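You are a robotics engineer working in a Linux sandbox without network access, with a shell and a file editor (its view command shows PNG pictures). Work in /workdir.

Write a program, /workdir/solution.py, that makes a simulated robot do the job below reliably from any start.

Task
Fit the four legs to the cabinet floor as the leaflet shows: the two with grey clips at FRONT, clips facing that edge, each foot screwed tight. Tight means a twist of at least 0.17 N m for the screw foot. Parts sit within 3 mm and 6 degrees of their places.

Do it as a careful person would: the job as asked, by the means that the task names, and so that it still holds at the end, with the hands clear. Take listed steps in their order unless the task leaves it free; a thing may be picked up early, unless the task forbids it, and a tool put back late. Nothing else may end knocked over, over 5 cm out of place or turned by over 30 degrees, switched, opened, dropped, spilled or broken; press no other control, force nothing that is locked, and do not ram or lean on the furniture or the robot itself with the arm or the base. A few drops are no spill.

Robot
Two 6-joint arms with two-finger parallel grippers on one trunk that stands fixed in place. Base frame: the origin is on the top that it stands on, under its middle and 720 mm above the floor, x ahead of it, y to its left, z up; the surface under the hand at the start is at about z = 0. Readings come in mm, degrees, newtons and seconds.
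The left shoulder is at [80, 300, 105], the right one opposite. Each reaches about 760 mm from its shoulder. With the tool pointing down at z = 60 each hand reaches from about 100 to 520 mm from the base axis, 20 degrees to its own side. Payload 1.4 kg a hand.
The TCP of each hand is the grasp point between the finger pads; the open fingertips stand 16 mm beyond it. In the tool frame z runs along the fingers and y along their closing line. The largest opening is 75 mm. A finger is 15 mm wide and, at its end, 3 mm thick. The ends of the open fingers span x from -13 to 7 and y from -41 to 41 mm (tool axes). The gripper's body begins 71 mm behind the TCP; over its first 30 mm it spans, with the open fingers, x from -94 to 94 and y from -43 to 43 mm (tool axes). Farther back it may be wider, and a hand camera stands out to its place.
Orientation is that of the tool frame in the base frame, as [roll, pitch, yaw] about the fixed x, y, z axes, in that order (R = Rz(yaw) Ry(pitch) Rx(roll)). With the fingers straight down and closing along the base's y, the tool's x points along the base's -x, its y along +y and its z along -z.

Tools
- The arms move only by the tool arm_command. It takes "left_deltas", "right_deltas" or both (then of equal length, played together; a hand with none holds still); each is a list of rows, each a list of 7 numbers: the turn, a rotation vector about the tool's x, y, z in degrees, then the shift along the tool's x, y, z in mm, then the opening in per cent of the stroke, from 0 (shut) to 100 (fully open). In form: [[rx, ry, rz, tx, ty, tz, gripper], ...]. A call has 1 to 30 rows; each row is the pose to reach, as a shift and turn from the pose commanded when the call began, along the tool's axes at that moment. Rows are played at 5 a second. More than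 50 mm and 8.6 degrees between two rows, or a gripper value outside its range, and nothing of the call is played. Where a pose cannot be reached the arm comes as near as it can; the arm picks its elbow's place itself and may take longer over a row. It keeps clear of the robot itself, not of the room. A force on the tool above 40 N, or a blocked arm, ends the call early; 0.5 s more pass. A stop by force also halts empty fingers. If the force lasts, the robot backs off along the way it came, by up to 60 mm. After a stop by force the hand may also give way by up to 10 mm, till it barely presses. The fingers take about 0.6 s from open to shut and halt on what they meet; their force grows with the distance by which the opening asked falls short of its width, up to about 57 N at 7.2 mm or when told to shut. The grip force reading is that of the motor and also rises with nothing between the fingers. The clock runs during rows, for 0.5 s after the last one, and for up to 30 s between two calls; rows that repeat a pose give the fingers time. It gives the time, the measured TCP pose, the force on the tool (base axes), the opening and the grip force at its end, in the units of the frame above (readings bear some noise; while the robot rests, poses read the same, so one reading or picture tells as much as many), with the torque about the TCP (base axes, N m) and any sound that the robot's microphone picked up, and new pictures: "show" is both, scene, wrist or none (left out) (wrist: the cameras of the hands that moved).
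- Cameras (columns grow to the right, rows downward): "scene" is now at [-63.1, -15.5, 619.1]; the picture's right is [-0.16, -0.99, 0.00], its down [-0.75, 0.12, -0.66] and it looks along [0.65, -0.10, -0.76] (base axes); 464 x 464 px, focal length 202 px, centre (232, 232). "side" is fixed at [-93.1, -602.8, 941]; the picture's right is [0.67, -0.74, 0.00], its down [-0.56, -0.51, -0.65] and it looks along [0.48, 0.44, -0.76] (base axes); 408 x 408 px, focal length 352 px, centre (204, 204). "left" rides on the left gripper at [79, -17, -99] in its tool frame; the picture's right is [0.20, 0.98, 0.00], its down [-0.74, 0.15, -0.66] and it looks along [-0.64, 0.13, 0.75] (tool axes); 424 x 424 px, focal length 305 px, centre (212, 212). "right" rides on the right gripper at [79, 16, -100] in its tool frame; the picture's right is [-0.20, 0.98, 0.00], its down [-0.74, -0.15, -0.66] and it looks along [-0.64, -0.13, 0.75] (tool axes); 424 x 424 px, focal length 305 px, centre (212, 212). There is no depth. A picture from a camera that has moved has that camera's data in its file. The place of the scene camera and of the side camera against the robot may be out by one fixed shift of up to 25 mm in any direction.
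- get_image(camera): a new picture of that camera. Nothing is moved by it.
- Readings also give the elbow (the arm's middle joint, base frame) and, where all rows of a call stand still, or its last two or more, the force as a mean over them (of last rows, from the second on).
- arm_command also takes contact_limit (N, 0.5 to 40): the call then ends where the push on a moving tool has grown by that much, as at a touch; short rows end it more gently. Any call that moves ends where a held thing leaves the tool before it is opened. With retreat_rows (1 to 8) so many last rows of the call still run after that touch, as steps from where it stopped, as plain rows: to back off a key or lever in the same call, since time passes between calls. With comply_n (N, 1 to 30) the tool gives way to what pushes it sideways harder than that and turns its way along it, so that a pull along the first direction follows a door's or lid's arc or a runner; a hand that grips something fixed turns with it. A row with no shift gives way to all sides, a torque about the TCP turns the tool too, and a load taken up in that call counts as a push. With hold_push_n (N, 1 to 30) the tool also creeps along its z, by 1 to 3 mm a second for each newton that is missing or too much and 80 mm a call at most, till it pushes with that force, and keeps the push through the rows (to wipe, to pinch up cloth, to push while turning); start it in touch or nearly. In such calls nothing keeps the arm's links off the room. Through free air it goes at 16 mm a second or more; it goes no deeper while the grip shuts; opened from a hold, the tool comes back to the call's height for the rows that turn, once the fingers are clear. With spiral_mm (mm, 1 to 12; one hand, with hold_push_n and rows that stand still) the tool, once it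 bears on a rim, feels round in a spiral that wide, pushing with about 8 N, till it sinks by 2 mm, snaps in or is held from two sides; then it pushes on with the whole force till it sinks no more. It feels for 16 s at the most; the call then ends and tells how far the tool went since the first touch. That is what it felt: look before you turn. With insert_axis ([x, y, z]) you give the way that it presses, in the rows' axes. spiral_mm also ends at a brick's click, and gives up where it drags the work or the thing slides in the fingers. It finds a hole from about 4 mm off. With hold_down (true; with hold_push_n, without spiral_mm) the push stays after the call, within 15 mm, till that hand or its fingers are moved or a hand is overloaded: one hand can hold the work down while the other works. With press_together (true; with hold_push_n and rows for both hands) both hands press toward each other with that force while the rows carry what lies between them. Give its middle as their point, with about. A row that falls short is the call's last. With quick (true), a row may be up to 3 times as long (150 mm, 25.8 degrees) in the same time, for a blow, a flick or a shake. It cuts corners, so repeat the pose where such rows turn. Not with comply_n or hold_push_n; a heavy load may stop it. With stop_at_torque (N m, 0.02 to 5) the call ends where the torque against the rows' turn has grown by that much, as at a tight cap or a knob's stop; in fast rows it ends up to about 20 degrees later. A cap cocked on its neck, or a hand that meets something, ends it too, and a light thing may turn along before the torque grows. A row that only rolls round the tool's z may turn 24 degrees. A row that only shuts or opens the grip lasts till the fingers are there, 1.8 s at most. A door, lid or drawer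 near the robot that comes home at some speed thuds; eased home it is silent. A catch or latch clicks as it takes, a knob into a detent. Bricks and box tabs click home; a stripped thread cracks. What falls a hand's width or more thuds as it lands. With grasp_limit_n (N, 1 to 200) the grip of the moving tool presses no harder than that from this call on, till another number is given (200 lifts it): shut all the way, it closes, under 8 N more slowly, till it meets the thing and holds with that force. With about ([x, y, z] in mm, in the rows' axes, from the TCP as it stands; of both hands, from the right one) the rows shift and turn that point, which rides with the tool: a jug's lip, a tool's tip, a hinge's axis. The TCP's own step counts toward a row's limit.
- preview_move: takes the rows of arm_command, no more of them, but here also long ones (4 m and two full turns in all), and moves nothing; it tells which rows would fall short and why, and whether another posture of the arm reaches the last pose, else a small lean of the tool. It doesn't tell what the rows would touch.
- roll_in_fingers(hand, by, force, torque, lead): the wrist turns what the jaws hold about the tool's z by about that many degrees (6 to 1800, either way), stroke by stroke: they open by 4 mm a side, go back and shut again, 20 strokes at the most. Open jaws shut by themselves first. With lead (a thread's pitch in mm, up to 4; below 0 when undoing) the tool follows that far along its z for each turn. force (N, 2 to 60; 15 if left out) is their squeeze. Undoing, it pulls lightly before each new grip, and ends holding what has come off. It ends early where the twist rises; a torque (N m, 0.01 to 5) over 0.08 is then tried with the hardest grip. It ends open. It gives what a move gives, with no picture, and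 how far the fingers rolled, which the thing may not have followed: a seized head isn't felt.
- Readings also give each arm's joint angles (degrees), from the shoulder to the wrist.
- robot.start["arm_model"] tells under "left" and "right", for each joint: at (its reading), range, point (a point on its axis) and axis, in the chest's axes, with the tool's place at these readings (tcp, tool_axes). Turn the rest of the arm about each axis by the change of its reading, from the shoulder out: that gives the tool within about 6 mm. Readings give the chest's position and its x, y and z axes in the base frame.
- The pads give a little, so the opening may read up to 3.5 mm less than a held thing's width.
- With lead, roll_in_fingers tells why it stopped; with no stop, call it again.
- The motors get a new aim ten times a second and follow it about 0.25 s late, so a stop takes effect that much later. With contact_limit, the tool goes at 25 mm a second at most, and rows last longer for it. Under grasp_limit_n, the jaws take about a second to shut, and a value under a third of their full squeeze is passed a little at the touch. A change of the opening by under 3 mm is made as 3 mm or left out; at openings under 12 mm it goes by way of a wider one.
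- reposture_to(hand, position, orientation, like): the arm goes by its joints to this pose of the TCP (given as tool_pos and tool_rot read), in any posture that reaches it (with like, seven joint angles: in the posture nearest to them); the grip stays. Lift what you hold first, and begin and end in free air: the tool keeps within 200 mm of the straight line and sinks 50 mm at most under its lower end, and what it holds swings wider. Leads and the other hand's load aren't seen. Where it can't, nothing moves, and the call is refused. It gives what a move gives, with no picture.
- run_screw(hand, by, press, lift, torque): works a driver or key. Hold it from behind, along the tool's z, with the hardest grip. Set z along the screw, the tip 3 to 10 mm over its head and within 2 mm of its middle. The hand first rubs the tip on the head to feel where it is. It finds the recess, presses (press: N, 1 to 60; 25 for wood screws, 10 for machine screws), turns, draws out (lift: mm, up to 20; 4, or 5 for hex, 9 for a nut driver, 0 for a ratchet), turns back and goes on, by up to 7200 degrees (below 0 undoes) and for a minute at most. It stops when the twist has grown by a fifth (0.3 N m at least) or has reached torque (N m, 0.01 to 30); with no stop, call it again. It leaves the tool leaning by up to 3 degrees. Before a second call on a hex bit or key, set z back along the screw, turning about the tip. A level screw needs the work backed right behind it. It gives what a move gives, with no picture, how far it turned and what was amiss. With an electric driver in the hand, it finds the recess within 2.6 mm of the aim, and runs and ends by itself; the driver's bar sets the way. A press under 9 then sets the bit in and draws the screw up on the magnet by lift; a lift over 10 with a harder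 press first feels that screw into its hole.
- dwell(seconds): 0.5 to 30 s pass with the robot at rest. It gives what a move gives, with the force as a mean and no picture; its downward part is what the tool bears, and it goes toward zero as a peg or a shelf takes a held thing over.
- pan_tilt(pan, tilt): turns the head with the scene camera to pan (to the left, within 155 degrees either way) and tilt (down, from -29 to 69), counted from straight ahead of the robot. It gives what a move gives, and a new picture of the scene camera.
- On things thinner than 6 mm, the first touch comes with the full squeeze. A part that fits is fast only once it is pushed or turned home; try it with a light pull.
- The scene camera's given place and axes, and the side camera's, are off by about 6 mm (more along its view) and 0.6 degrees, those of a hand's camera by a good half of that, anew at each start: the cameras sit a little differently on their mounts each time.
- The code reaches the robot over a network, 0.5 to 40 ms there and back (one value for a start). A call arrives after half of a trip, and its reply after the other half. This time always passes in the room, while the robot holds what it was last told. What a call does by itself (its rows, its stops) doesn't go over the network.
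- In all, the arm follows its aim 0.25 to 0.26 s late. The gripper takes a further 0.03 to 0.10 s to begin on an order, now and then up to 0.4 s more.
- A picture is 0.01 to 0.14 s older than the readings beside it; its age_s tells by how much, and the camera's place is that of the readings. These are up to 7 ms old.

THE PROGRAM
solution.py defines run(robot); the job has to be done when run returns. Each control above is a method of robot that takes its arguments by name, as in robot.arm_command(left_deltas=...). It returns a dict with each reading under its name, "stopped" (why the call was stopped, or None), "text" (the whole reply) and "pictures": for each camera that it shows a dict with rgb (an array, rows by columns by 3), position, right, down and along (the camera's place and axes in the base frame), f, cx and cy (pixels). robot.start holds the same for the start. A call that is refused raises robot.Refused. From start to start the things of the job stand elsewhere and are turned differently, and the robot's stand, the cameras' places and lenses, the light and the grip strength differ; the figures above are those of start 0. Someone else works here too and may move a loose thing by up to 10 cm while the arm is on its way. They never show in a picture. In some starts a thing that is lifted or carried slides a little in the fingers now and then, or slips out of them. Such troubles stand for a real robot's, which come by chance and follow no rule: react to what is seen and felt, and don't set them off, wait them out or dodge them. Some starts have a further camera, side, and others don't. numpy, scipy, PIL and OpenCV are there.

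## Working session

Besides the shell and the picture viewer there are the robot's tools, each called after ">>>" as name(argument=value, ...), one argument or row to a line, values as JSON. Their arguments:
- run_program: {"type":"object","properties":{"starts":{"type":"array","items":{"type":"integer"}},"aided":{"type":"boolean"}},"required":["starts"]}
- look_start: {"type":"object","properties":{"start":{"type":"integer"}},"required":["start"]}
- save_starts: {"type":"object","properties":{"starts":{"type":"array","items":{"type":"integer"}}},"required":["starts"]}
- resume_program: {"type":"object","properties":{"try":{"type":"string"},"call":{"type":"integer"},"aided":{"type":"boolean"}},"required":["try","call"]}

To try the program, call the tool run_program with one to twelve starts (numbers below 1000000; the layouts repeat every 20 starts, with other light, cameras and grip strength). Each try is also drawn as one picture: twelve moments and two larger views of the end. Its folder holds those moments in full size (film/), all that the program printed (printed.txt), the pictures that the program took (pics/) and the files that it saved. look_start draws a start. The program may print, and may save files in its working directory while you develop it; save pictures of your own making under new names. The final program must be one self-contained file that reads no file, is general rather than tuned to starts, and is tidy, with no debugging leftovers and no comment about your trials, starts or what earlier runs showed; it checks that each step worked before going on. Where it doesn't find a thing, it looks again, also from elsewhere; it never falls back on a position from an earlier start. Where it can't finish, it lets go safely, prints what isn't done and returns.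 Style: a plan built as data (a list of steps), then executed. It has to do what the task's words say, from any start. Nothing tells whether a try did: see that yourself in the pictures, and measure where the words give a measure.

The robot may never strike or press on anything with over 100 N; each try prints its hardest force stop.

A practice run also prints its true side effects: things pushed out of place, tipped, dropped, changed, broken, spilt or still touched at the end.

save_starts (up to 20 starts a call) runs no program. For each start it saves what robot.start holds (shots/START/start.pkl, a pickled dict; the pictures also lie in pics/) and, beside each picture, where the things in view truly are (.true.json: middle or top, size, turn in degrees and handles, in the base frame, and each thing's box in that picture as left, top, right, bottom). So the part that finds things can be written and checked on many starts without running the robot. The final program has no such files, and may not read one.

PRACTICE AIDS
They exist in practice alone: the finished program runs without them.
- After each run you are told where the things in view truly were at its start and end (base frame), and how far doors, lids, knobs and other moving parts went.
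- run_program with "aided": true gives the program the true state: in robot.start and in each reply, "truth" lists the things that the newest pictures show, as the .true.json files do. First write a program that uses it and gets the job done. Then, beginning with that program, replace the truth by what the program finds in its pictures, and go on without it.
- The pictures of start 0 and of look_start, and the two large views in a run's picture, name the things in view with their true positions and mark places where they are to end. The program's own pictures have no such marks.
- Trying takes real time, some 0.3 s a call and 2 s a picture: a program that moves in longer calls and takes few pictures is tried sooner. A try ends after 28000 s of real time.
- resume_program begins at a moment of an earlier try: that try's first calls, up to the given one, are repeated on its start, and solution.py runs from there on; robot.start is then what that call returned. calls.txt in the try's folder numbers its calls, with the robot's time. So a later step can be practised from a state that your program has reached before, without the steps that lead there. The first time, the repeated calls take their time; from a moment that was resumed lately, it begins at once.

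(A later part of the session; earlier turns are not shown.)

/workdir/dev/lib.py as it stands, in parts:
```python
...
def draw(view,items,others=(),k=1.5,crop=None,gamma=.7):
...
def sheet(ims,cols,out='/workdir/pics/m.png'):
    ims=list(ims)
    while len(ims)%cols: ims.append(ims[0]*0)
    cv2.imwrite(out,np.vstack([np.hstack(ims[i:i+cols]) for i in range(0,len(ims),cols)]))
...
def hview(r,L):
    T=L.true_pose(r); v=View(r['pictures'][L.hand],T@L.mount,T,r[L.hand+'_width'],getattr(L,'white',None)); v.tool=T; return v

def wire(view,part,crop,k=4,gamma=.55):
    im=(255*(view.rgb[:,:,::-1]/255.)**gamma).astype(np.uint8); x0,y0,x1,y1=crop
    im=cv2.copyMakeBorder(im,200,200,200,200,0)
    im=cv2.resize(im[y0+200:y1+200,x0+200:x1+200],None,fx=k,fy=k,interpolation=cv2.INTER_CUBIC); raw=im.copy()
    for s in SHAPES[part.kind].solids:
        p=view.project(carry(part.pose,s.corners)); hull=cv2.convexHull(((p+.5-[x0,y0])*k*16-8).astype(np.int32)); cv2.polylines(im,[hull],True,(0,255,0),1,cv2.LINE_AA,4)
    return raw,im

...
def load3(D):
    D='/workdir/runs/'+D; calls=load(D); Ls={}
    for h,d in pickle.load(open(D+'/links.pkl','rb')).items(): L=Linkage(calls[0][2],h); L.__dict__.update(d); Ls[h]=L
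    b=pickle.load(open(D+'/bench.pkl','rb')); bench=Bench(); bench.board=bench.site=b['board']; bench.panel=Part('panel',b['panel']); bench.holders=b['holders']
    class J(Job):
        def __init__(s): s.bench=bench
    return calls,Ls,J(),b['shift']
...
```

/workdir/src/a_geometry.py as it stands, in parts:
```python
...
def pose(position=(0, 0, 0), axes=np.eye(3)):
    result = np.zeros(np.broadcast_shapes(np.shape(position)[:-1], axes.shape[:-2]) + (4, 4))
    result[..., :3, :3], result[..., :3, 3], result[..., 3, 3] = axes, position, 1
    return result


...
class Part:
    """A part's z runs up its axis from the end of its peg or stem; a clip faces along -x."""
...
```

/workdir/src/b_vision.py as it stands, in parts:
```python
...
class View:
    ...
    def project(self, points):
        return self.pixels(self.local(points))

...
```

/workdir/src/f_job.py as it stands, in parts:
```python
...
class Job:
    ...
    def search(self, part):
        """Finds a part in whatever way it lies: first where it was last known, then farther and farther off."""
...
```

>>> run_program(
  starts=[0,1,5,6,9,12,16,19],
  aided=true,
)

```text
start 0: the program ran to its end; ended at 2217 s after 676 calls; force stops 0; side effects: none; picture: runs/019_start0/film.png
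truly, at the start (base frame, mm): plinth clip leg middle [345.0, 108.0, 57.0], turned -90.0 degrees; plinth clip leg middle [265.0, -257.0, 57.0], turned -90.0 degrees; plain leg middle [425.0, 108.0, 57.0], turned -90.0 degrees; plain leg middle [385.0, -257.0, 57.0], turned -90.0 degrees; screw foot middle [420.0, 186.0, 33.0], turned -90.0 degrees; screw foot middle [400.0, -330.0, 33.0], turned -90.0 degrees; screw foot middle [389.0, 255.0, 33.0], turned -90.0 degrees; screw foot middle [260.0, -330.0, 33.0], turned -90.0 degrees; leg leaflet middle [589.0, -454.0, 133.0], turned -87.0 degrees; cabinet floor panel middle [325.0, -75.0, 32.0], turned -90.0 degrees; leg kit board middle [325.0, -40.0, 13.0], turned -90.0 degrees; vice jaw middle [414.0, 640.0, 93.0], slid to -2.0 (shut -2.0, open 55.0); worktop end piece middle [720.0, 450.0, 194.0], turned 0.0 degrees; vice handle middle [293.0, 640.0, 57.0], turned to 0.0 degrees (shut 0.0, open 4900.0); orange t-shirt middle [77.0, -597.0, 44.0], its own corners (two of the hem, then the upper outer ends) [[-17.0, -605.0, 3.0], [87.0, -579.0, 2.0], [-4.0, -726.0, 12.0], [8.0, -538.0, 1.0]], the middle of its top edge [187.0, -629.0, 5.0], 12% lying open
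truly, at the end (base frame, mm): plinth clip leg middle [273.0, 159.0, 31.0], turned -152.0 degrees; plinth clip leg middle [245.0, -165.0, 78.0], turned -90.0 degrees; plain leg middle [291.0, 202.0, 57.0], turned 101.0 degrees; plain leg middle [400.0, -165.0, 78.0], turned -90.0 degrees; screw foot middle [419.0, 187.0, 33.0], turned -88.0 degrees; screw foot middle [400.0, -165.0, 136.0], turned 180.0 degrees; screw foot middle [389.0, 255.0, 33.0], turned -90.0 degrees; screw foot middle [250.0, -165.0, 136.0], turned -24.0 degrees; cabinet floor panel middle [325.0, -75.0, 32.0], turned -90.0 degrees; leg kit board middle [325.0, -40.0, 13.0], turned -90.0 degrees; vice handle middle [293.0, 640.0, 57.0], turned to 0.0 degrees (shut 0.0, open 4900.0); vice jaw middle [414.0, 640.0, 93.0], slid to -2.0 (shut -2.0, open 55.0); leg leaflet middle [589.0, -454.0, 133.0], turned -87.0 degrees; orange t-shirt middle [75.0, -598.0, 42.0], its own corners (two of the hem, then the upper outer ends) [[-17.0, -605.0, 2.0], [87.0, -579.0, 2.0], [-3.0, -727.0, 12.0], [8.0, -538.0, 1.0]], the middle of its top edge [187.0, -629.0, 4.0], 12% lying open
truly, parts that move: vice jaw slides from -2 (shut) to 55 (open) mm: -2 at the start, -2 to -2 on the way, -2 at the end; vice handle turns from 0 (shut) to 4900 (open) degrees: 0 at the start, 0 to 0 on the way, 0 at the end
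fit the clip leg at the front left: the clip leg slipped out of the left hand
fit the clip leg at the front left: the clip leg lies where no hand can take it
fit the clip leg at the front left: the clip leg lies where no hand can take it
fit the clip leg at the front left: the clip leg lies where no hand can take it
fit the clip leg at the front left: the clip leg lies where no hand can take it
fit the clip leg at the front right: the clip leg slipped out of the right hand
fit the plain leg at the rear right: the plain leg slipped out of the right hand
fit the plain leg at the rear left: the plain leg slipped out of the left hand
fit the plain leg at the rear left: the plain leg is nowhere to be seen
fit the plain leg at the rear left: the plain leg is nowhere to be seen
fit the plain leg at the rear left: the plain leg is nowhere to be seen
fit the plain leg at the rear left: the plain leg is nowhere to be seen
set the foot on the rear right leg: the foot slipped out of the right hand
set the foot on the front right leg: the foot slipped out of the right hand
All four legs are fitted and their feet are tight.

start 1: the program ran to its end; ended at 1196 s after 456 calls; force stops 0; side effects: none; picture: runs/019_start1/film.png
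truly, at the start (base frame, mm): plinth clip leg middle [345.0, 58.0, 57.0], turned -90.0 degrees; plinth clip leg middle [265.0, -307.0, 57.0], turned -90.0 degrees; plain leg middle [425.0, 58.0, 57.0], turned -90.0 degrees; plain leg middle [385.0, -307.0, 57.0], turned -90.0 degrees; screw foot middle [420.0, 136.0, 33.0], turned -90.0 degrees; screw foot middle [400.0, -380.0, 33.0], turned -90.0 degrees; screw foot middle [389.0, 205.0, 33.0], turned -90.0 degrees; screw foot middle [260.0, -380.0, 33.0], turned -90.0 degrees; cabinet floor panel middle [325.0, -125.0, 32.0], turned -90.0 degrees; leg kit board middle [325.0, -90.0, 13.0], turned -90.0 degrees; leg leaflet middle [574.0, -504.0, 133.0], turned -90.0 degrees; vice jaw middle [414.0, 590.0, 93.0], slid to -2.0 (shut -2.0, open 55.0); vice handle middle [293.0, 590.0, 57.0], turned to 0.0 degrees (shut 0.0, open 4900.0); worktop end piece middle [720.0, 400.0, 194.0], turned 0.0 degrees
truly, at the end (base frame, mm): plinth clip leg middle [245.0, -34.0, 78.0], turned -90.0 degrees; plinth clip leg middle [245.0, -215.0, 78.0], turned -90.0 degrees; plain leg middle [400.0, -35.0, 78.0], turned -90.0 degrees; plain leg middle [400.0, -214.0, 78.0], turned -90.0 degrees; screw foot middle [400.0, -35.0, 136.0], turned -77.0 degrees; screw foot middle [341.0, -41.0, 50.0], turned 48.0 degrees; screw foot middle [250.0, -34.0, 136.0], turned -144.0 degrees; screw foot middle [397.0, -436.0, 19.0], turned 179.0 degrees; cabinet floor panel middle [325.0, -124.0, 32.0], turned -90.0 degrees; vice handle middle [293.0, 590.0, 57.0], turned to 0.0 degrees (shut 0.0, open 4900.0); leg kit board middle [325.0, -90.0, 13.0], turned -90.0 degrees; vice jaw middle [414.0, 590.0, 93.0], slid to -2.0 (shut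 -2.0, open 55.0); leg leaflet middle [575.0, -504.0, 133.0], turned -90.0 degrees; orange t-shirt middle [79.0, -642.0, 39.0], its own corners (two of the hem, then the upper outer ends) [[-17.0, -655.0, 3.0], [87.0, -629.0, 2.0], [4.0, -781.0, 13.0], [8.0, -588.0, 1.0]], the middle of its top edge [188.0, -679.0, 4.0], 13% lying open
truly, parts that move: vice jaw slides from -2 (shut) to 55 (open) mm: -2 at the start, -2 to -2 on the way, -2 at the end; vice handle turns from 0 (shut) to 4900 (open) degrees: 0 at the start, 0 to 0 on the way, 0 at the end
fit the clip leg at the front left: the clip leg slipped out of the left hand
fit the clip leg at the front right: the clip leg slipped out of the right hand
fit the plain leg at the rear right: the plain leg slipped out of the right hand
fit the plain leg at the rear left: the plain leg does not go in
fit the plain leg at the rear left: the plain leg slipped out of the right hand
set the foot on the rear left leg: the foot slipped out of the right hand
set the foot on the front left leg: the foot slipped out of the left hand
set the foot on the rear right leg: the foot slipped out of the right hand
set the foot on the rear right leg: the foot does not go in
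set the foot on the rear right leg: the foot cannot be put down from this grasp
set the foot on the rear right leg: the foot cannot be put down from this grasp
set the foot on the rear right leg: the foot cannot be put down from this grasp
set the foot on the front right leg: the foot slipped out of the right hand
set the foot on the front right leg: the foot slipped out of the right hand
set the foot on the front right leg: the foot is not where it was
set the foot on the front right leg: the foot cannot be fitted from this grasp
set the foot on the front right leg: the foot slipped out of the right hand
All four legs are fitted and their feet are tight.

start 5: the program ran to its end; ended at 703 s after 266 calls; force stops 0; side effects: none; picture: runs/019_start5/film.png
truly, at the start (base frame, mm): plinth clip leg middle [345.0, 108.0, 57.0], turned -90.0 degrees; plinth clip leg middle [265.0, -257.0, 57.0], turned -90.0 degrees; plain leg middle [425.0, 108.0, 57.0], turned -90.0 degrees; plain leg middle [385.0, -257.0, 57.0], turned -90.0 degrees; screw foot middle [420.0, 186.0, 33.0], turned -90.0 degrees; screw foot middle [400.0, -330.0, 33.0], turned -90.0 degrees; screw foot middle [389.0, 255.0, 33.0], turned -90.0 degrees; screw foot middle [260.0, -330.0, 33.0], turned -90.0 degrees; leg leaflet middle [597.0, -438.0, 133.0], turned -93.0 degrees; cabinet floor panel middle [325.0, -75.0, 32.0], turned -90.0 degrees; leg kit board middle [325.0, -40.0, 13.0], turned -90.0 degrees; vice jaw middle [414.0, 640.0, 93.0], slid to -2.0 (shut -2.0, open 55.0); worktop end piece middle [720.0, 450.0, 194.0], turned 0.0 degrees; vice handle middle [293.0, 640.0, 57.0], turned to 0.0 degrees (shut 0.0, open 4900.0); orange t-shirt middle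 [77.0, -597.0, 44.0], its own corners (two of the hem, then the upper outer ends) [[-17.0, -605.0, 3.0], [87.0, -579.0, 2.0], [-4.0, -726.0, 12.0], [8.0, -538.0, 1.0]], the middle of its top edge [187.0, -629.0, 5.0], 12% lying open
truly, at the end (base frame, mm): plinth clip leg middle [245.0, 16.0, 78.0], turned -90.0 degrees; plinth clip leg middle [451.0, -416.0, 19.0], turned -73.0 degrees; plain leg middle [400.0, 16.0, 78.0], turned -90.0 degrees; plain leg middle [400.0, -164.0, 78.0], turned -90.0 degrees; screw foot middle [400.0, 16.0, 136.0], turned -5.0 degrees; screw foot middle [400.0, -164.0, 136.0], turned -61.0 degrees; screw foot middle [250.0, 16.0, 136.0], turned -145.0 degrees; screw foot middle [259.0, -330.0, 33.0], turned -115.0 degrees; cabinet floor panel middle [325.0, -75.0, 32.0], turned -90.0 degrees; leg kit board middle [325.0, -40.0, 13.0], turned -90.0 degrees; vice handle middle [293.0, 640.0, 57.0], turned to 0.0 degrees (shut 0.0, open 4900.0); leg leaflet middle [597.0, -438.0, 133.0], turned -93.0 degrees; vice jaw middle [414.0, 640.0, 93.0], slid to -2.0 (shut -2.0, open 55.0); orange t-shirt middle [77.0, -597.0, 44.0], its own corners (two of the hem, then the upper outer ends) [[-17.0, -605.0, 3.0], [87.0, -579.0, 2.0], [-4.0, -726.0, 12.0], [8.0, -538.0, 1.0]], the middle of its top edge [187.0, -629.0, 5.0], 12% lying open
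truly, parts that move: vice jaw slides from -2 (shut) to 55 (open) mm: -2 at the start, -2 to -2 on the way, -2 at the end; vice handle turns from 0 (shut) to 4900 (open) degrees: 0 at the start, 0 to 0 on the way, 0 at the end
fit the clip leg at the front left: the clip leg slipped out of the left hand
fit the clip leg at the front left: the clip leg slipped out of the left hand
fit the clip leg at the front right: the clip leg slipped out of the right hand
fit the clip leg at the front right: the clip leg slipped out of the right hand
fit the clip leg at the front right: the clip leg slipped out of the right hand
fit the clip leg at the front right: the clip leg lies where no hand can take it
fit the clip leg at the front right: the clip leg lies where no hand can take it
fit the plain leg at the rear right: the plain leg slipped out of the right hand
fit the plain leg at the rear left: the plain leg slipped out of the left hand
set the foot on the rear left leg: the foot slipped out of the left hand
set the foot on the front left leg: the foot slipped out of the left hand
set the foot on the rear right leg: the foot slipped out of the right hand
All four legs are fitted and their feet are tight.

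start 6: the program ran to its end; ended at 1028 s after 398 calls; force stops 0; side effects: none; picture: runs/019_start6/film.png
truly, at the start (base frame, mm): plinth clip leg middle [345.0, 108.0, 57.0], turned -90.0 degrees; plinth clip leg middle [265.0, -257.0, 57.0], turned -90.0 degrees; plain leg middle [425.0, 108.0, 57.0], turned -90.0 degrees; plain leg middle [385.0, -257.0, 57.0], turned -90.0 degrees; screw foot middle [420.0, 186.0, 33.0], turned -90.0 degrees; screw foot middle [400.0, -330.0, 33.0], turned -90.0 degrees; screw foot middle [389.0, 255.0, 33.0], turned -90.0 degrees; screw foot middle [260.0, -330.0, 33.0], turned -90.0 degrees; leg leaflet middle [594.0, -456.0, 133.0], turned -92.0 degrees; cabinet floor panel middle [325.0, -75.0, 32.0], turned -90.0 degrees; leg kit board middle [325.0, -40.0, 13.0], turned -90.0 degrees; vice jaw middle [414.0, 640.0, 93.0], slid to -2.0 (shut -2.0, open 55.0); worktop end piece middle [720.0, 450.0, 194.0], turned 0.0 degrees; vice handle middle [293.0, 640.0, 57.0], turned to 0.0 degrees (shut 0.0, open 4900.0); orange t-shirt middle [77.0, -597.0, 44.0], its own corners (two of the hem, then the upper outer ends) [[-17.0, -605.0, 3.0], [87.0, -579.0, 2.0], [-4.0, -726.0, 12.0], [8.0, -538.0, 1.0]], the middle of its top edge [187.0, -629.0, 5.0], 12% lying open
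truly, at the end (base frame, mm): plinth clip leg middle [246.0, 15.0, 78.0], turned -90.0 degrees; plinth clip leg middle [246.0, -165.0, 78.0], turned -90.0 degrees; plain leg middle [400.0, 15.0, 78.0], turned -90.0 degrees; plain leg middle [401.0, -165.0, 78.0], turned -90.0 degrees; screw foot middle [400.0, 15.0, 136.0], turned -69.0 degrees; screw foot middle [401.0, -165.0, 136.0], turned -66.0 degrees; screw foot middle [250.0, 15.0, 136.0], turned -143.0 degrees; screw foot middle [251.0, -165.0, 136.0], turned -129.0 degrees; cabinet floor panel middle [325.0, -75.0, 32.0], turned -90.0 degrees; vice handle middle [293.0, 640.0, 57.0], turned to 0.0 degrees (shut 0.0, open 4900.0); leg kit board middle [325.0, -40.0, 13.0], turned -90.0 degrees; vice jaw middle [414.0, 640.0, 93.0], slid to -2.0 (shut -2.0, open 55.0); leg leaflet middle [594.0, -456.0, 133.0], turned -92.0 degrees; orange t-shirt middle [77.0, -597.0, 42.0], its own corners (two of the hem, then the upper outer ends) [[-17.0, -605.0, 3.0], [87.0, -579.0, 2.0], [-2.0, -728.0, 12.0], [8.0, -538.0, 1.0]], the middle of its top edge [187.0, -629.0, 4.0], 12% lying open
truly, parts that move: vice jaw slides from -2 (shut) to 55 (open) mm: -2 at the start, -2 to -2 on the way, -2 at the end; vice handle turns from 0 (shut) to 4900 (open) degrees: 0 at the start, 0 to 0 on the way, 0 at the end
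fit the clip leg at the front left: the clip leg slipped out of the left hand
fit the clip leg at the front right: the clip leg slipped out of the right hand
fit the clip leg at the front right: the fingers missed the clip leg
fit the clip leg at the front right: the fingers missed the clip leg
fit the plain leg at the rear right: the plain leg slipped out of the right hand
fit the plain leg at the rear left: the plain leg slipped out of the left hand
set the foot on the rear left leg: the foot slipped out of the left hand
set the foot on the front left leg: the foot slipped out of the left hand
set the foot on the rear right leg: the foot slipped out of the right hand
set the foot on the front right leg: the foot slipped out of the right hand
set the foot on the front right leg: the fingers missed the foot
All four legs are fitted and their feet are tight.

start 9: the program ran to its end; ended at 2218 s after 768 calls; force stops 0; side effects: legs leg3 on the floor; picture: runs/019_start9/film.png
truly, at the start (base frame, mm): plinth clip leg middle [345.0, 108.0, 57.0], turned -90.0 degrees; plinth clip leg middle [265.0, -257.0, 57.0], turned -90.0 degrees; plain leg middle [425.0, 108.0, 57.0], turned -90.0 degrees; plain leg middle [385.0, -257.0, 57.0], turned -90.0 degrees; screw foot middle [420.0, 186.0, 33.0], turned -90.0 degrees; screw foot middle [400.0, -330.0, 33.0], turned -90.0 degrees; screw foot middle [389.0, 255.0, 33.0], turned -90.0 degrees; screw foot middle [260.0, -330.0, 33.0], turned -90.0 degrees; leg leaflet middle [593.0, -454.0, 133.0], turned -89.0 degrees; cabinet floor panel middle [325.0, -75.0, 32.0], turned -90.0 degrees; leg kit board middle [325.0, -40.0, 13.0], turned -90.0 degrees; vice jaw middle [414.0, 640.0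, 93.0], slid to -2.0 (shut -2.0, open 55.0); worktop end piece middle [720.0, 450.0, 194.0], turned 0.0 degrees; vice handle middle [293.0, 640.0, 57.0], turned to 0.0 degrees (shut 0.0, open 4900.0); orange t-shirt middle [77.0, -597.0, 44.0], its own corners (two of the hem, then the upper outer ends) [[-17.0, -605.0, 3.0], [87.0, -579.0, 2.0], [-4.0, -726.0, 12.0], [8.0, -538.0, 1.0]], the middle of its top edge [187.0, -629.0, 5.0], 12% lying open
truly, at the end (base frame, mm): plinth clip leg middle [246.0, 15.0, 78.0], turned -90.0 degrees; plinth clip leg middle [246.0, -164.0, 78.0], turned -90.0 degrees; plain leg middle [868.0, 21.0, -702.0], turned -160.0 degrees; plain leg middle [400.0, -165.0, 78.0], turned -180.0 degrees; screw foot middle [250.0, 15.0, 136.0], turned -135.0 degrees; screw foot middle [400.0, -165.0, 136.0], turned -64.0 degrees; screw foot middle [389.0, 255.0, 33.0], turned -90.0 degrees; screw foot middle [250.0, -164.0, 136.0], turned -136.0 degrees; cabinet floor panel middle [325.0, -75.0, 32.0], turned -90.0 degrees; leg kit board middle [325.0, -40.0, 13.0], turned -90.0 degrees; vice handle middle [293.0, 640.0, 57.0], turned to 0.0 degrees (shut 0.0, open 4900.0); leg leaflet middle [593.0, -454.0, 133.0], turned -89.0 degrees; vice jaw middle [414.0, 640.0, 93.0], slid to -2.0 (shut -2.0, open 55.0); orange t-shirt middle [77.0, -597.0, 43.0], its own corners (two of the hem, then the upper outer ends) [[-17.0, -605.0, 3.0], [87.0, -579.0, 2.0], [-4.0, -726.0, 12.0], [8.0, -538.0, 1.0]], the middle of its top edge [187.0, -629.0, 5.0], 12% lying open
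truly, parts that move: vice jaw slides from -2 (shut) to 55 (open) mm: -2 at the start, -2 to -2 on the way, -2 at the end; vice handle turns from 0 (shut) to 4900 (open) degrees: 0 at the start, 0 to 0 on the way, 0 at the end
fit the clip leg at the front left: the clip leg slipped out of the left hand
fit the clip leg at the front right: the clip leg slipped out of the right hand
fit the plain leg at the rear right: the plain leg slipped out of the right hand
fit the plain leg at the rear left: the plain leg slipped out of the left hand
fit the plain leg at the rear left: the plain leg is nowhere to be seen
fit the plain leg at the rear left: the plain leg is nowhere to be seen
fit the plain leg at the rear left: the plain leg is nowhere to be seen
fit the plain leg at the rear left: the plain leg is nowhere to be seen
set the foot on the front left leg: the foot slipped out of the left hand
set the foot on the rear right leg: the foot slipped out of the right hand
set the foot on the front right leg: the foot slipped out of the right hand
All four legs are fitted and their feet are tight.

start 12: the program ran to its end; ended at 813 s after 315 calls; force stops 0; side effects: none; picture: runs/019_start12/film.png
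truly, at the start (base frame, mm): plinth clip leg middle [345.0, 108.0, 57.0], turned -90.0 degrees; plinth clip leg middle [265.0, -257.0, 57.0], turned -90.0 degrees; plain leg middle [425.0, 108.0, 57.0], turned -90.0 degrees; plain leg middle [385.0, -257.0, 57.0], turned -90.0 degrees; screw foot middle [420.0, 186.0, 33.0], turned -90.0 degrees; screw foot middle [400.0, -330.0, 33.0], turned -90.0 degrees; screw foot middle [389.0, 255.0, 33.0], turned -90.0 degrees; screw foot middle [260.0, -330.0, 33.0], turned -90.0 degrees; leg leaflet middle [600.0, -441.0, 133.0], turned -94.0 degrees; cabinet floor panel middle [325.0, -75.0, 32.0], turned -90.0 degrees; leg kit board middle [325.0, -40.0, 13.0], turned -90.0 degrees; vice jaw middle [414.0, 640.0, 93.0], slid to -2.0 (shut -2.0, open 55.0); worktop end piece middle [720.0, 450.0, 194.0], turned 0.0 degrees; vice handle middle [293.0, 640.0, 57.0], turned to 0.0 degrees (shut 0.0, open 4900.0); orange t-shirt middle [77.0, -597.0, 44.0], its own corners (two of the hem, then the upper outer ends) [[-17.0, -605.0, 3.0], [87.0, -579.0, 2.0], [-4.0, -726.0, 12.0], [8.0, -538.0, 1.0]], the middle of its top edge [187.0, -629.0, 5.0], 12% lying open
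truly, at the end (base frame, mm): plinth clip leg middle [245.0, 15.0, 78.0], turned -90.0 degrees; plinth clip leg middle [245.0, -165.0, 78.0], turned -90.0 degrees; plain leg middle [400.0, 15.0, 78.0], turned 90.0 degrees; plain leg middle [400.0, -165.0, 78.0], turned -179.0 degrees; screw foot middle [400.0, 15.0, 136.0], turned 78.0 degrees; screw foot middle [400.0, -165.0, 136.0], turned -62.0 degrees; screw foot middle [250.0, 15.0, 136.0], turned -117.0 degrees; screw foot middle [250.0, -165.0, 136.0], turned -85.0 degrees; cabinet floor panel middle [325.0, -75.0, 32.0], turned -90.0 degrees; leg kit board middle [325.0, -40.0, 13.0], turned -90.0 degrees; vice handle middle [293.0, 640.0, 57.0], turned to 0.0 degrees (shut 0.0, open 4900.0); leg leaflet middle [600.0, -441.0, 133.0], turned -94.0 degrees; vice jaw middle [414.0, 640.0, 93.0], slid to -2.0 (shut -2.0, open 55.0); orange t-shirt middle [76.0, -597.0, 43.0], its own corners (two of the hem, then the upper outer ends) [[-17.0, -605.0, 3.0], [87.0, -579.0, 2.0], [-4.0, -726.0, 12.0], [8.0, -538.0, 1.0]], the middle of its top edge [187.0, -629.0, 4.0], 12% lying open
truly, parts that move: vice jaw slides from -2 (shut) to 55 (open) mm: -2 at the start, -2 to -2 on the way, -2 at the end; vice handle turns from 0 (shut) to 4900 (open) degrees: 0 at the start, 0 to 0 on the way, 0 at the end
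fit the clip leg at the front left: the clip leg slipped out of the left hand
fit the clip leg at the front left: the clip leg is not where it was
fit the clip leg at the front right: the clip leg slipped out of the right hand
fit the plain leg at the rear right: the plain leg slipped out of the right hand
fit the plain leg at the rear left: the plain leg slipped out of the left hand
set the foot on the rear left leg: the foot slipped out of the left hand
set the foot on the front left leg: the foot slipped out of the left hand
set the foot on the rear right leg: the foot slipped out of the right hand
set the foot on the front right leg: the foot slipped out of the right hand
All four legs are fitted and their feet are tight.

start 16: the program ran to its end; ended at 805 s after 320 calls; force stops 0; side effects: none; picture: runs/019_start16/film.png
truly, at the start (base frame, mm): plinth clip leg middle [345.0, 108.0, 57.0], turned -90.0 degrees; plinth clip leg middle [265.0, -257.0, 57.0], turned -90.0 degrees; plain leg middle [425.0, 108.0, 57.0], turned -90.0 degrees; plain leg middle [385.0, -257.0, 57.0], turned -90.0 degrees; screw foot middle [420.0, 186.0, 33.0], turned -90.0 degrees; screw foot middle [400.0, -330.0, 33.0], turned -90.0 degrees; screw foot middle [389.0, 255.0, 33.0], turned -90.0 degrees; screw foot middle [260.0, -330.0, 33.0], turned -90.0 degrees; leg leaflet middle [590.0, -435.0, 133.0], turned -90.0 degrees; cabinet floor panel middle [325.0, -75.0, 32.0], turned -90.0 degrees; leg kit board middle [325.0, -40.0, 13.0], turned -90.0 degrees; vice jaw middle [414.0, 640.0, 93.0], slid to -2.0 (shut -2.0, open 55.0); worktop end piece middle [720.0, 450.0, 194.0], turned 0.0 degrees; vice handle middle [293.0, 640.0,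 57.0], turned to 0.0 degrees (shut 0.0, open 4900.0); orange t-shirt middle [77.0, -597.0, 44.0], its own corners (two of the hem, then the upper outer ends) [[-17.0, -605.0, 3.0], [87.0, -579.0, 2.0], [-4.0, -726.0, 12.0], [8.0, -538.0, 1.0]], the middle of its top edge [187.0, -629.0, 5.0], 12% lying open
truly, at the end (base frame, mm): plinth clip leg middle [246.0, 15.0, 78.0], turned -90.0 degrees; plinth clip leg middle [246.0, -164.0, 78.0], turned -90.0 degrees; plain leg middle [400.0, 15.0, 78.0], turned 89.0 degrees; plain leg middle [400.0, -165.0, 78.0], turned -90.0 degrees; screw foot middle [400.0, 15.0, 136.0], turned 102.0 degrees; screw foot middle [400.0, -165.0, 136.0], turned -106.0 degrees; screw foot middle [251.0, 15.0, 136.0], turned -72.0 degrees; screw foot middle [250.0, -164.0, 136.0], turned 164.0 degrees; cabinet floor panel middle [325.0, -75.0, 32.0], turned -90.0 degrees; leg kit board middle [325.0, -40.0, 13.0], turned -90.0 degrees; vice handle middle [293.0, 640.0, 57.0], turned to 0.0 degrees (shut 0.0, open 4900.0); leg leaflet middle [590.0, -435.0, 133.0], turned -90.0 degrees; vice jaw middle [414.0, 640.0, 93.0], slid to -2.0 (shut -2.0, open 55.0); orange t-shirt middle [77.0, -597.0, 44.0], its own corners (two of the hem, then the upper outer ends) [[-17.0, -605.0, 3.0], [87.0, -579.0, 2.0], [-4.0, -726.0, 12.0], [8.0, -538.0, 1.0]], the middle of its top edge [187.0, -629.0, 5.0], 12% lying open
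truly, parts that move: vice jaw slides from -2 (shut) to 55 (open) mm: -2 at the start, -2 to -2 on the way, -2 at the end; vice handle turns from 0 (shut) to 4900 (open) degrees: 0 at the start, 0 to 0 on the way, 0 at the end
fit the clip leg at the front left: the clip leg slipped out of the left hand
fit the clip leg at the front right: the clip leg slipped out of the right hand
fit the plain leg at the rear right: the plain leg slipped out of the right hand
fit the plain leg at the rear left: the plain leg slipped out of the left hand
set the foot on the rear left leg: the foot slipped out of the left hand
set the foot on the front left leg: the foot slipped out of the left hand
set the foot on the rear right leg: the foot slipped out of the right hand
set the foot on the front right leg: the foot slipped out of the right hand
set the foot on the front right leg: the fingers missed the foot
set the foot on the front right leg: the right arm has no clear way
All four legs are fitted and their feet are tight.

start 19: the program ran to its end; ended at 2263 s after 781 calls; force stops 0; side effects: none; picture: runs/019_start19/film.png
truly, at the start (base frame, mm): plinth clip leg middle [345.0, 108.0, 57.0], turned -90.0 degrees; plinth clip leg middle [265.0, -257.0, 57.0], turned -90.0 degrees; plain leg middle [425.0, 108.0, 57.0], turned -90.0 degrees; plain leg middle [385.0, -257.0, 57.0], turned -90.0 degrees; screw foot middle [420.0, 186.0, 33.0], turned -90.0 degrees; screw foot middle [400.0, -330.0, 33.0], turned -90.0 degrees; screw foot middle [389.0, 255.0, 33.0], turned -90.0 degrees; screw foot middle [260.0, -330.0, 33.0], turned -90.0 degrees; leg leaflet middle [598.0, -458.0, 133.0], turned -88.0 degrees; cabinet floor panel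 middle [325.0, -75.0, 32.0], turned -90.0 degrees; leg kit board middle [325.0, -40.0, 13.0], turned -90.0 degrees; vice jaw middle [414.0, 640.0, 93.0], slid to -2.0 (shut -2.0, open 55.0); worktop end piece middle [720.0, 450.0, 194.0], turned 0.0 degrees; vice handle middle [293.0, 640.0, 57.0], turned to 0.0 degrees (shut 0.0, open 4900.0); orange t-shirt middle [77.0, -597.0, 44.0], its own corners (two of the hem, then the upper outer ends) [[-17.0, -605.0, 3.0], [87.0, -579.0, 2.0], [-4.0, -726.0, 12.0], [8.0, -538.0, 1.0]], the middle of its top edge [187.0, -629.0, 5.0], 12% lying open
truly, at the end (base frame, mm): plinth clip leg middle [245.0, 15.0, 78.0], turned -90.0 degrees; plinth clip leg middle [58.0, -45.0, 19.0], turned -19.0 degrees; plain leg middle [400.0, 15.0, 78.0], turned 180.0 degrees; plain leg middle [400.0, -165.0, 78.0], turned 90.0 degrees; screw foot middle [400.0, 15.0, 136.0], turned 79.0 degrees; screw foot middle [400.0, -165.0, 136.0], turned -143.0 degrees; screw foot middle [250.0, 15.0, 136.0], turned 95.0 degrees; screw foot middle [260.0, -330.0, 33.0], turned -90.0 degrees; cabinet floor panel middle [325.0, -75.0, 32.0], turned -90.0 degrees; vice handle middle [293.0, 640.0, 57.0], turned to 0.0 degrees (shut 0.0, open 4900.0); leg kit board middle [325.0, -40.0, 13.0], turned -90.0 degrees; vice jaw middle [414.0, 640.0, 93.0], slid to -2.0 (shut -2.0, open 55.0); orange t-shirt middle [77.0, -597.0, 43.0], its own corners (two of the hem, then the upper outer ends) [[-17.0, -605.0, 3.0], [87.0, -579.0, 2.0], [-4.0, -726.0, 12.0], [8.0, -538.0, 1.0]], the middle of its top edge [187.0, -629.0, 5.0], 12% lying open; leg leaflet middle [598.0, -458.0, 133.0], turned -88.0 degrees
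truly, parts that move: vice jaw slides from -2 (shut) to 55 (open) mm: -2 at the start, -2 to -2 on the way, -2 at the end; vice handle turns from 0 (shut) to 4900 (open) degrees: 0 at the start, 0 to 0 on the way, 0 at the end
fit the clip leg at the front left: the clip leg slipped out of the left hand
fit the clip leg at the front left: the left arm has no clear way
fit the clip leg at the front right: the clip leg slipped out of the right hand
fit the clip leg at the front right: the clip leg is nowhere to be seen
fit the clip leg at the front right: the clip leg is nowhere to be seen
fit the clip leg at the front right: the clip leg is nowhere to be seen
fit the clip leg at the front right: the clip leg is nowhere to be seen
fit the plain leg at the rear right: the plain leg slipped out of the right hand
fit the plain leg at the rear left: the plain leg slipped out of the left hand
set the foot on the rear left leg: the foot is not where it was
set the foot on the rear left leg: the foot slipped out of the left hand
set the foot on the front left leg: the foot slipped out of the left hand
set the foot on the front left leg: the left arm has no clear way
set the foot on the front left leg: the foot lies where no hand can take it
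set the foot on the rear right leg: the foot slipped out of the right hand
All four legs are fitted and their feet are tight.
```

```bash
cd /workdir && grep -n "^DROP\|^FOUND\|^CASE\|< choose_grasp\|MISHAP fit" runs/019_start0/log.txt | head -24 | cut -c1-210; echo; grep -n "< spots\|< recognise" runs/019_start0/log.txt | awk -F: '$1>1200' | head -14 | cut -c1-200; echo; awk '/set the foot on the rear right/{f=1} f' runs/019_start1/log.txt | grep "^DROP\|^FOUND\|^CASE\|< choose_grasp\|MISHAP fit\|HOLD\|< lower\|< resting" | cut -c1-220
```

```text
285:< choose_grasp clip leg clip leg left worth 19.6 at [-1.7  0.6 72.2] lean 25 fits True cpu 0.4
296:DROP clip leg at [265.   60.  139.1] tilt 1 axis hd -37 yaw -0.0 row 6 of 7
300:MISHAP fit the clip leg slipped out of the left hand
337:FOUND clip leg at [309.3 113.6  32.1] tilt 86 axis hd -6 yaw -95.6 est-true [ 0.8  0.3 -0.8] tilt 86.3 true tilt 86 yaw 177.0 true at [314.0, 87.0, 33.0]
344:MISHAP fit the clip leg lies where no hand can take it
380:FOUND clip leg at [308.2 113.1  31.9] tilt 86 axis hd -6 yaw -95.9 est-true [-0.3 -0.2 -1.1] tilt 86.3 true tilt 86 yaw 177.0 true at [314.0, 87.0, 33.0]
387:MISHAP fit the clip leg lies where no hand can take it
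423:FOUND clip leg at [307.9 113.6  32.4] tilt 87 axis hd -6 yaw -95.7 est-true [-0.6  0.2 -0.6] tilt 86.5 true tilt 86 yaw 177.0 true at [314.0, 87.0, 33.0]
430:MISHAP fit the clip leg lies where no hand can take it
466:FOUND clip leg at [308.  113.2  32.4] tilt 86 axis hd -6 yaw -95.8 est-true [-0.5 -0.1 -0.5] tilt 86.3 true tilt 86 yaw 177.0 true at [314.0, 87.0, 33.0]
473:MISHAP fit the clip leg lies where no hand can take it
474:CASE fit the clip leg at the front left FAILED calls 21 48
479:< choose_grasp clip leg clip leg right worth 20.4 at [-1.7 -0.6 72.2] lean 25 fits True cpu 0.5
490:DROP clip leg at [ 252.6 -156.9  136. ] tilt 1 axis hd 32 yaw 0.2 row 4 of 5
494:MISHAP fit the clip leg slipped out of the right hand
541:FOUND clip leg at [ 279.3 -218.3   37.7] tilt 92 axis hd -58 yaw 31.5 est-true [-0.6 -0.7 -0.4] tilt 91.8 true tilt 92 yaw 41.0 true at [281.0, -251.0, 37.0]
547:< choose_grasp clip leg clip leg right worth -13.8 at [ 1.7  9.6 70.1] lean 95 fits False cpu 4.5
600:FOUND clip leg at [ 270.6 -406.    20.4] tilt 89 axis hd -143 yaw -53.2 est-true [-2.2 -0.3  1.6] tilt 88.9 true tilt 91 yaw 112.0 true at [275.0, -433.0, 19.0]
606:< choose_grasp clip leg clip leg right worth 25.2 at [ 0.   9.3 85.1] lean 55 fits False cpu 4.8
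660:FOUND clip leg at [ 332.5 -392.4   47. ] tilt 1 axis hd 107 yaw 10.9 est-true [-2.1 -0.3  2. ] tilt 1.1 true tilt 0 yaw -79.0 true at [335.0, -424.0, 45.0]
666:< choose_grasp clip leg clip leg right worth 19.0 at [-1.7 -0.6 72.2] lean 25 fits True cpu 0.4
700:CASE fit the clip leg at the front right OK calls 48 110
704:< choose_grasp plain leg plain leg right worth 21.4 at [-1.8 -0.3 72.2] lean 25 fits True cpu 0.3
715:DROP plain leg at [ 386.5 -196.   128.9] tilt 0 axis hd 77 yaw -0.9 row 3 of 6

1208:< recognise plain leg 6 None cpu 0.8
1216:< recognise plain leg 6 None cpu 0.9
1224:< recognise plain leg 6 None cpu 0.9
1232:< recognise plain leg 6 None cpu 0.9
1240:< recognise plain leg 6 None cpu 0.8
1248:< recognise plain leg 6 None cpu 0.9
1253:< spots 4 [[250.0, 201.0, 37.0], [285.0, 222.0, 10.0], [285.0, 166.0, 37.0], [215.0, 215.0, 73.0]] cpu 0.6
1258:< spots 4 [] cpu 0.6
1264:< spots 4 [[215.0, 180.0, 82.0], [250.0, 222.0, 37.0], [306.0, 257.0, 64.0], [341.0, 292.0, 37.0]] cpu 0.6
1271:< spots 4 [[285.0, 229.0, 28.0], [250.0, 243.0, 82.0], [257.0, 194.0, 19.0], [299.0, 152.0, 10.0]] cpu 0.5
1276:< spots 4 [] cpu 0.6
1281:< spots 4 [] cpu 0.6
1288:< spots 4 [[250.0, 61.0, 109.0], [264.0, 96.0, 82.0]] cpu 0.6
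1294:< spots 4 [[278.0, 159.0, 46.0], [292.0, 194.0, 19.0], [292.0, 236.0, 55.0], [257.0, 215.0, 28.0]] cpu 0.6

< choose_grasp foot foot right worth 21.6 at [-1.8  0.3 34.7] lean 25 fits True cpu 0.6
DROP foot at [ 407.4 -292.3  152.8] tilt 1 axis hd 165 yaw 8.9 row 5 of 11
MISHAP fit the foot slipped out of the right hand
FOUND foot at [ 458.8 -277.    27.4] tilt 99 axis hd -0 yaw 95.4 est-true [-0.8 -1.   1.6] tilt 98.7 true tilt 94 yaw -89.0 true at [460.0, -294.0, 27.0]
< choose_grasp foot foot right worth 10.5 at [-1.9  2.3 31. ] lean 125 fits False cpu 3.9
< resting_pose [ 272.3 -442.3   19.7] tilt 80 cpu 1.7
FOUND foot at [ 271.5 -462.1   25.7] tilt 58 axis hd -108 yaw -26.1 est-true [-0.5 -1.9  2.6] tilt 58.1 true tilt 61 yaw 127.0 true at [282.0, -472.0, 19.0]
< choose_grasp foot foot right worth 16.7 at [-0.6  1.5 34.4] lean 35 fits True cpu 0.3
HOLD foot blind est-true [ 0.9  1.  -0.4] tilt 0.3 true tilt 3 yaw -142.0 true at [397.0, -217.0, 174.0]
HOLD foot seen  est-true [-5.1  0.6  4.2] tilt 1.0 true tilt 3 yaw -142.0 true at [397.0, -217.0, 174.0] tip moved [-5.7 -0.7  4.7]
< lower False cpu 0.0
HOLD foot blind est-true [-5.1 -0.2  3.6] tilt 0.6 true tilt 4 yaw -134.0 true at [405.0, -214.0, 170.0]
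HOLD foot seen  est-true [-5.2 -0.1  3.7] tilt 0.6 true tilt 4 yaw -134.0 true at [405.0, -214.0, 170.0] tip moved [-0.2  0.   0.1]
< lower False cpu 0.0
HOLD foot blind est-true [-5.2 -0.   3.6] tilt 0.5 true tilt 4 yaw -134.0 true at [404.0, -214.0, 169.0]
HOLD foot seen  est-true [-5.4 -0.1  3.7] tilt 0.5 true tilt 4 yaw -134.0 true at [404.0, -214.0, 169.0] tip moved [-0.2 -0.1  0.1]
< lower False cpu 0.0
MISHAP fit the foot does not go in
MISHAP fit the foot cannot be put down from this grasp
MISHAP fit the foot cannot be put down from this grasp
MISHAP fit the foot cannot be put down from this grasp
CASE set the foot on the rear right leg FAILED calls 301 365
< choose_grasp foot foot right worth 10.1 at [-1.1  1.3 34.4] lean 35 fits True cpu 0.4
MISHAP fit the foot slipped out of the right hand
FOUND foot at [ 153.8 -322.2   19.2] tilt 175 axis hd -92 yaw 36.9 est-true [-0.2  1.5  5.8] tilt 174.9 true tilt 180 yaw -148.0 true at [162.0, -341.0, 21.0]
< choose_grasp foot foot right worth -4.5 at [-5.4  4.5  2.6] lean 125 fits False cpu 3.5
< resting_pose [ 169.4 -467.    19.7] tilt 80 cpu 1.4
MISHAP fit the foot slipped out of the right hand
FOUND foot at [ 238.2 -498.2   24.6] tilt 57 axis hd 97 yaw 161.6 est-true [-6.  -5.7  1.4] tilt 57.3 true tilt 60 yaw -139.0 true at [253.0, -517.0, 19.0]
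< choose_grasp foot foot right worth -7.9 at [-1.3  7.3 42.5] lean 35 fits True cpu 0.2
MISHAP fit the foot is not where it was
FOUND foot at [ 240.1 -496.4   26. ] tilt 58 axis hd 129 yaw 21.2 est-true [-0.8 -2.6  2.9] tilt 58.2 true tilt 60 yaw -139.0 true at [253.0, -517.0, 19.0]
< choose_grasp foot foot right worth 35.8 at [-0.6  1.  37.1] lean 55 fits False cpu 4.3
< resting_pose [ 222.6 -467.     7.4] tilt 58 cpu 1.7
FOUND foot at [ 198.  -462.    25.9] tilt 58 axis hd 173 yaw 71.5 est-true [-0.5 -1.7  2.9] tilt 58.1 true tilt 60 yaw -87.0 true at [213.0, -479.0, 19.0]
< choose_grasp foot foot right worth 4.6 at [ 0.8 -1.4 34.4] lean 35 fits True cpu 0.3
HOLD foot blind est-true [-0.6  2.3 -0.7] tilt 0.5 true tilt 3 yaw 168.0 true at [249.0, -217.0, 172.0]
HOLD foot seen  est-true [  1.2   8.7 -10.6] tilt 9.7 true tilt 3 yaw 168.0 true at [249.0, -217.0, 172.0] tip moved [ 2.8  9.9 -9.7]
MISHAP fit the foot cannot be fitted from this grasp
< resting_pose [ 281.1 -458.6    7.4] tilt 58 cpu 1.2
FOUND foot at [ 256.2 -450.    24. ] tilt 57 axis hd 174 yaw -92.9 est-true [ 0.7 -1.7  0.8] tilt 57.4 true tilt 60 yaw -54.0 true at [270.0, -467.0, 19.0]
< choose_grasp foot foot right worth -8.2 at [-3.7  6.4 42.5] lean 35 fits True cpu 0.2
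MISHAP fit the foot slipped out of the right hand
CASE set the foot on the front right leg FAILED calls 367 452
```

```bash
cd /workdir && grep -n -B8 "HOLD foot seen  est-true \[-5.1  0.6\|HOLD foot seen  est-true \[  1.2   8.7" runs/019_start1/log.txt | cut -c1-200; cat dev/t27.py; grep -h "HOLD.*seen" runs/019*/log.txt runs/018*/log.txt | python3 -c "
import sys,re,numpy as np
for l in sys.stdin:
    m=re.search(r'est-true \[(.*?)\].*tip moved \[(.*?)\]',l)
    if not m: continue
    e,t=[np.array(x.split(),float) for x in m.groups()]
    if np.hypot(*e[:2])>3.2 or abs(e[2])>4.5: print(l[:170].strip())
" | head -30; grep -h "HOLD.*seen" runs/019*/log.txt runs/018*/log.txt | wc -l
```

```text
1136-> insert rear right
1137-  340 r t865 rows 12 at [ 372.5 -339.6  132.5] hd -37 err 0.6 1.2 F [0.4, 0.0, -0.4] Mz 0.01 w 50.2   
1138-  341 r t867 rows 11 at [ 389.  -198.3  186.6] hd 10 err 0.3 2.8 F [-0.1, -0.5, 0.6] Mz 0.0 w 50.2   
1139-   fit foot 1 held support 0.55 99 moved [-0.1  1.3 -0.   0.1 -0.   1.4]
1140-   fit foot 1 held support 0.78 103 moved [-1.  -0.8  2.4 -6.2  0.8  4.7]
1141-   fit foot 1 held support 0.63 63 moved [-0.5  0.2  2.2 -4.1  0.5 15.6]
1142-   fit foot 1 held support 0.32 81 moved [ 0.7 13.4  1.1  4.1  0.1 24.5]
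1143-HOLD foot blind est-true [ 0.9  1.  -0.4] tilt 0.3 true tilt 3 yaw -142.0 true at [397.0, -217.0, 174.0]
1144:HOLD foot seen  est-true [-5.1  0.6  4.2] tilt 1.0 true tilt 3 yaw -142.0 true at [397.0, -217.0, 174.0] tip moved [-5.7 -0.7  4.7]
--
1378-  428 r t1112 rows 15 at [ 259.8 -356.2  134. ] hd -91 err 0.6 0.7 F [0.4, 1.1, -0.6] Mz -0.03 w 49.9   
1379-  429 r t1115 rows 15 at [ 261.4 -264.6  195.2] hd 5 err 0.4 0.9 F [0.0, 0.1, -0.9] Mz 0.0 w 49.9   
1380-  430 r t1119 rows 15 at [ 240.2 -197.1  184.3] hd 70 err 0.4 2.0 F [0.4, -0.7, -0.3] Mz -0.01 w 49.9   
1381-   fit foot 1 held support 0.32 67 moved [0.4 0.2 0.1 0.1 0.1 0.4]
1382-   fit foot 1 held support 0.84 35 moved [ 2.3 15.2 -3.5 -2.6  0.5  0.2]
1383-   fit foot 1 held support 0.69 68 moved [  0.5 -10.    1.    2.2   0.3   1.6]
1384-   fit foot 1 held support 0.44 78 moved [-0.1 -5.1 -1.4  2.  -0.   0.2]
1385-HOLD foot blind est-true [-0.6  2.3 -0.7] tilt 0.5 true tilt 3 yaw 168.0 true at [249.0, -217.0, 172.0]
1386:HOLD foot seen  est-true [  1.2   8.7 -10.6] tilt 9.7 true tilt 3 yaw 168.0 true at [249.0, -217.0, 172.0] tip moved [ 2.8  9.9 -9.7]
"""pictures at given calls: run:call ..."""
from lib import *
ims=[]; cur=None
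for a in sys.argv[1:]:
    D,c=a.split(':')
    if D!=cur: calls=None; calls=load('/workdir/runs/'+D); cur=D
    for c in map(int,c.split(',')):
        while not calls[c][2].get('pictures'): c-=1
        for k,p in list(calls[c][2]['pictures'].items())[:1]:
            im=cv2.resize((255*(p['rgb'][:,:,::-1]/255.)**.75).astype(np.uint8),(360,360),interpolation=cv2.INTER_AREA); cv2.putText(im,f'{D[4:]} {c} {k}',(5,15),0,.5,(0,0,255),1); ims.append(im)
sheet(ims,4)
HOLD plain leg seen  est-true [ 3.1  1.4 -1.1] tilt 1.4 true tilt 0 yaw -91.0 true at [400.0, -217.0, 142.0] tip moved [ 0.9  0.3 -1. ]
HOLD foot seen  est-true [-5.1  0.6  4.2] tilt 1.0 true tilt 3 yaw -142.0 true at [397.0, -217.0, 174.0] tip moved [-5.7 -0.7  4.7]
HOLD foot seen  est-true [-5.2 -0.1  3.7] tilt 0.6 true tilt 4 yaw -134.0 true at [405.0, -214.0, 170.0] tip moved [-0.2  0.   0.1]
HOLD foot seen  est-true [-5.4 -0.1  3.7] tilt 0.5 true tilt 4 yaw -134.0 true at [404.0, -214.0, 169.0] tip moved [-0.2 -0.1  0.1]
HOLD foot seen  est-true [  1.2   8.7 -10.6] tilt 9.7 true tilt 3 yaw 168.0 true at [249.0, -217.0, 172.0] tip moved [ 2.8  9.9 -9.7]
85
```

```bash
cd /workdir/dev && export OMP_NUM_THREADS=1 && cat > t32.py <<'EOF'
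from lib import *
calls,Ls,job,shift=load3('019_start1'); ims=[]
for c in (341,430):
    r=calls[c][2]; v=hview(r,Ls['right']); t=min([t for t in r['truth'] if 'foot' in t['name']],key=lambda t:-t['centre'][2]); print(t)
    p=Part('foot',pose(np.array(t['centre'])-shift-21.3*Z)); q=v.project(p.place).astype(int); crop=(q[0]-100,q[1]-100,q[0]+100,q[1]+100)
    ims+=wire(v,p,crop,2); ims.append(draw(v,[(p,p.pose,True)],k=2,crop=crop))
sheet(ims,3)
EOF
python3 t32.py
```

```text
{'name': 'screw foot', 'centre': [397.0, -217.0, 174.0], 'size': [52.0, 52.0, 42.0], 'yaw': -142.0, 'tilt': 3, 'foot_top_z': [152.0, 197.0]}
{'name': 'screw foot', 'centre': [249.0, -217.0, 172.0], 'size': [52.0, 52.0, 42.0], 'yaw': 168.0, 'tilt': 3, 'foot_top_z': [149.0, 195.0]}
```

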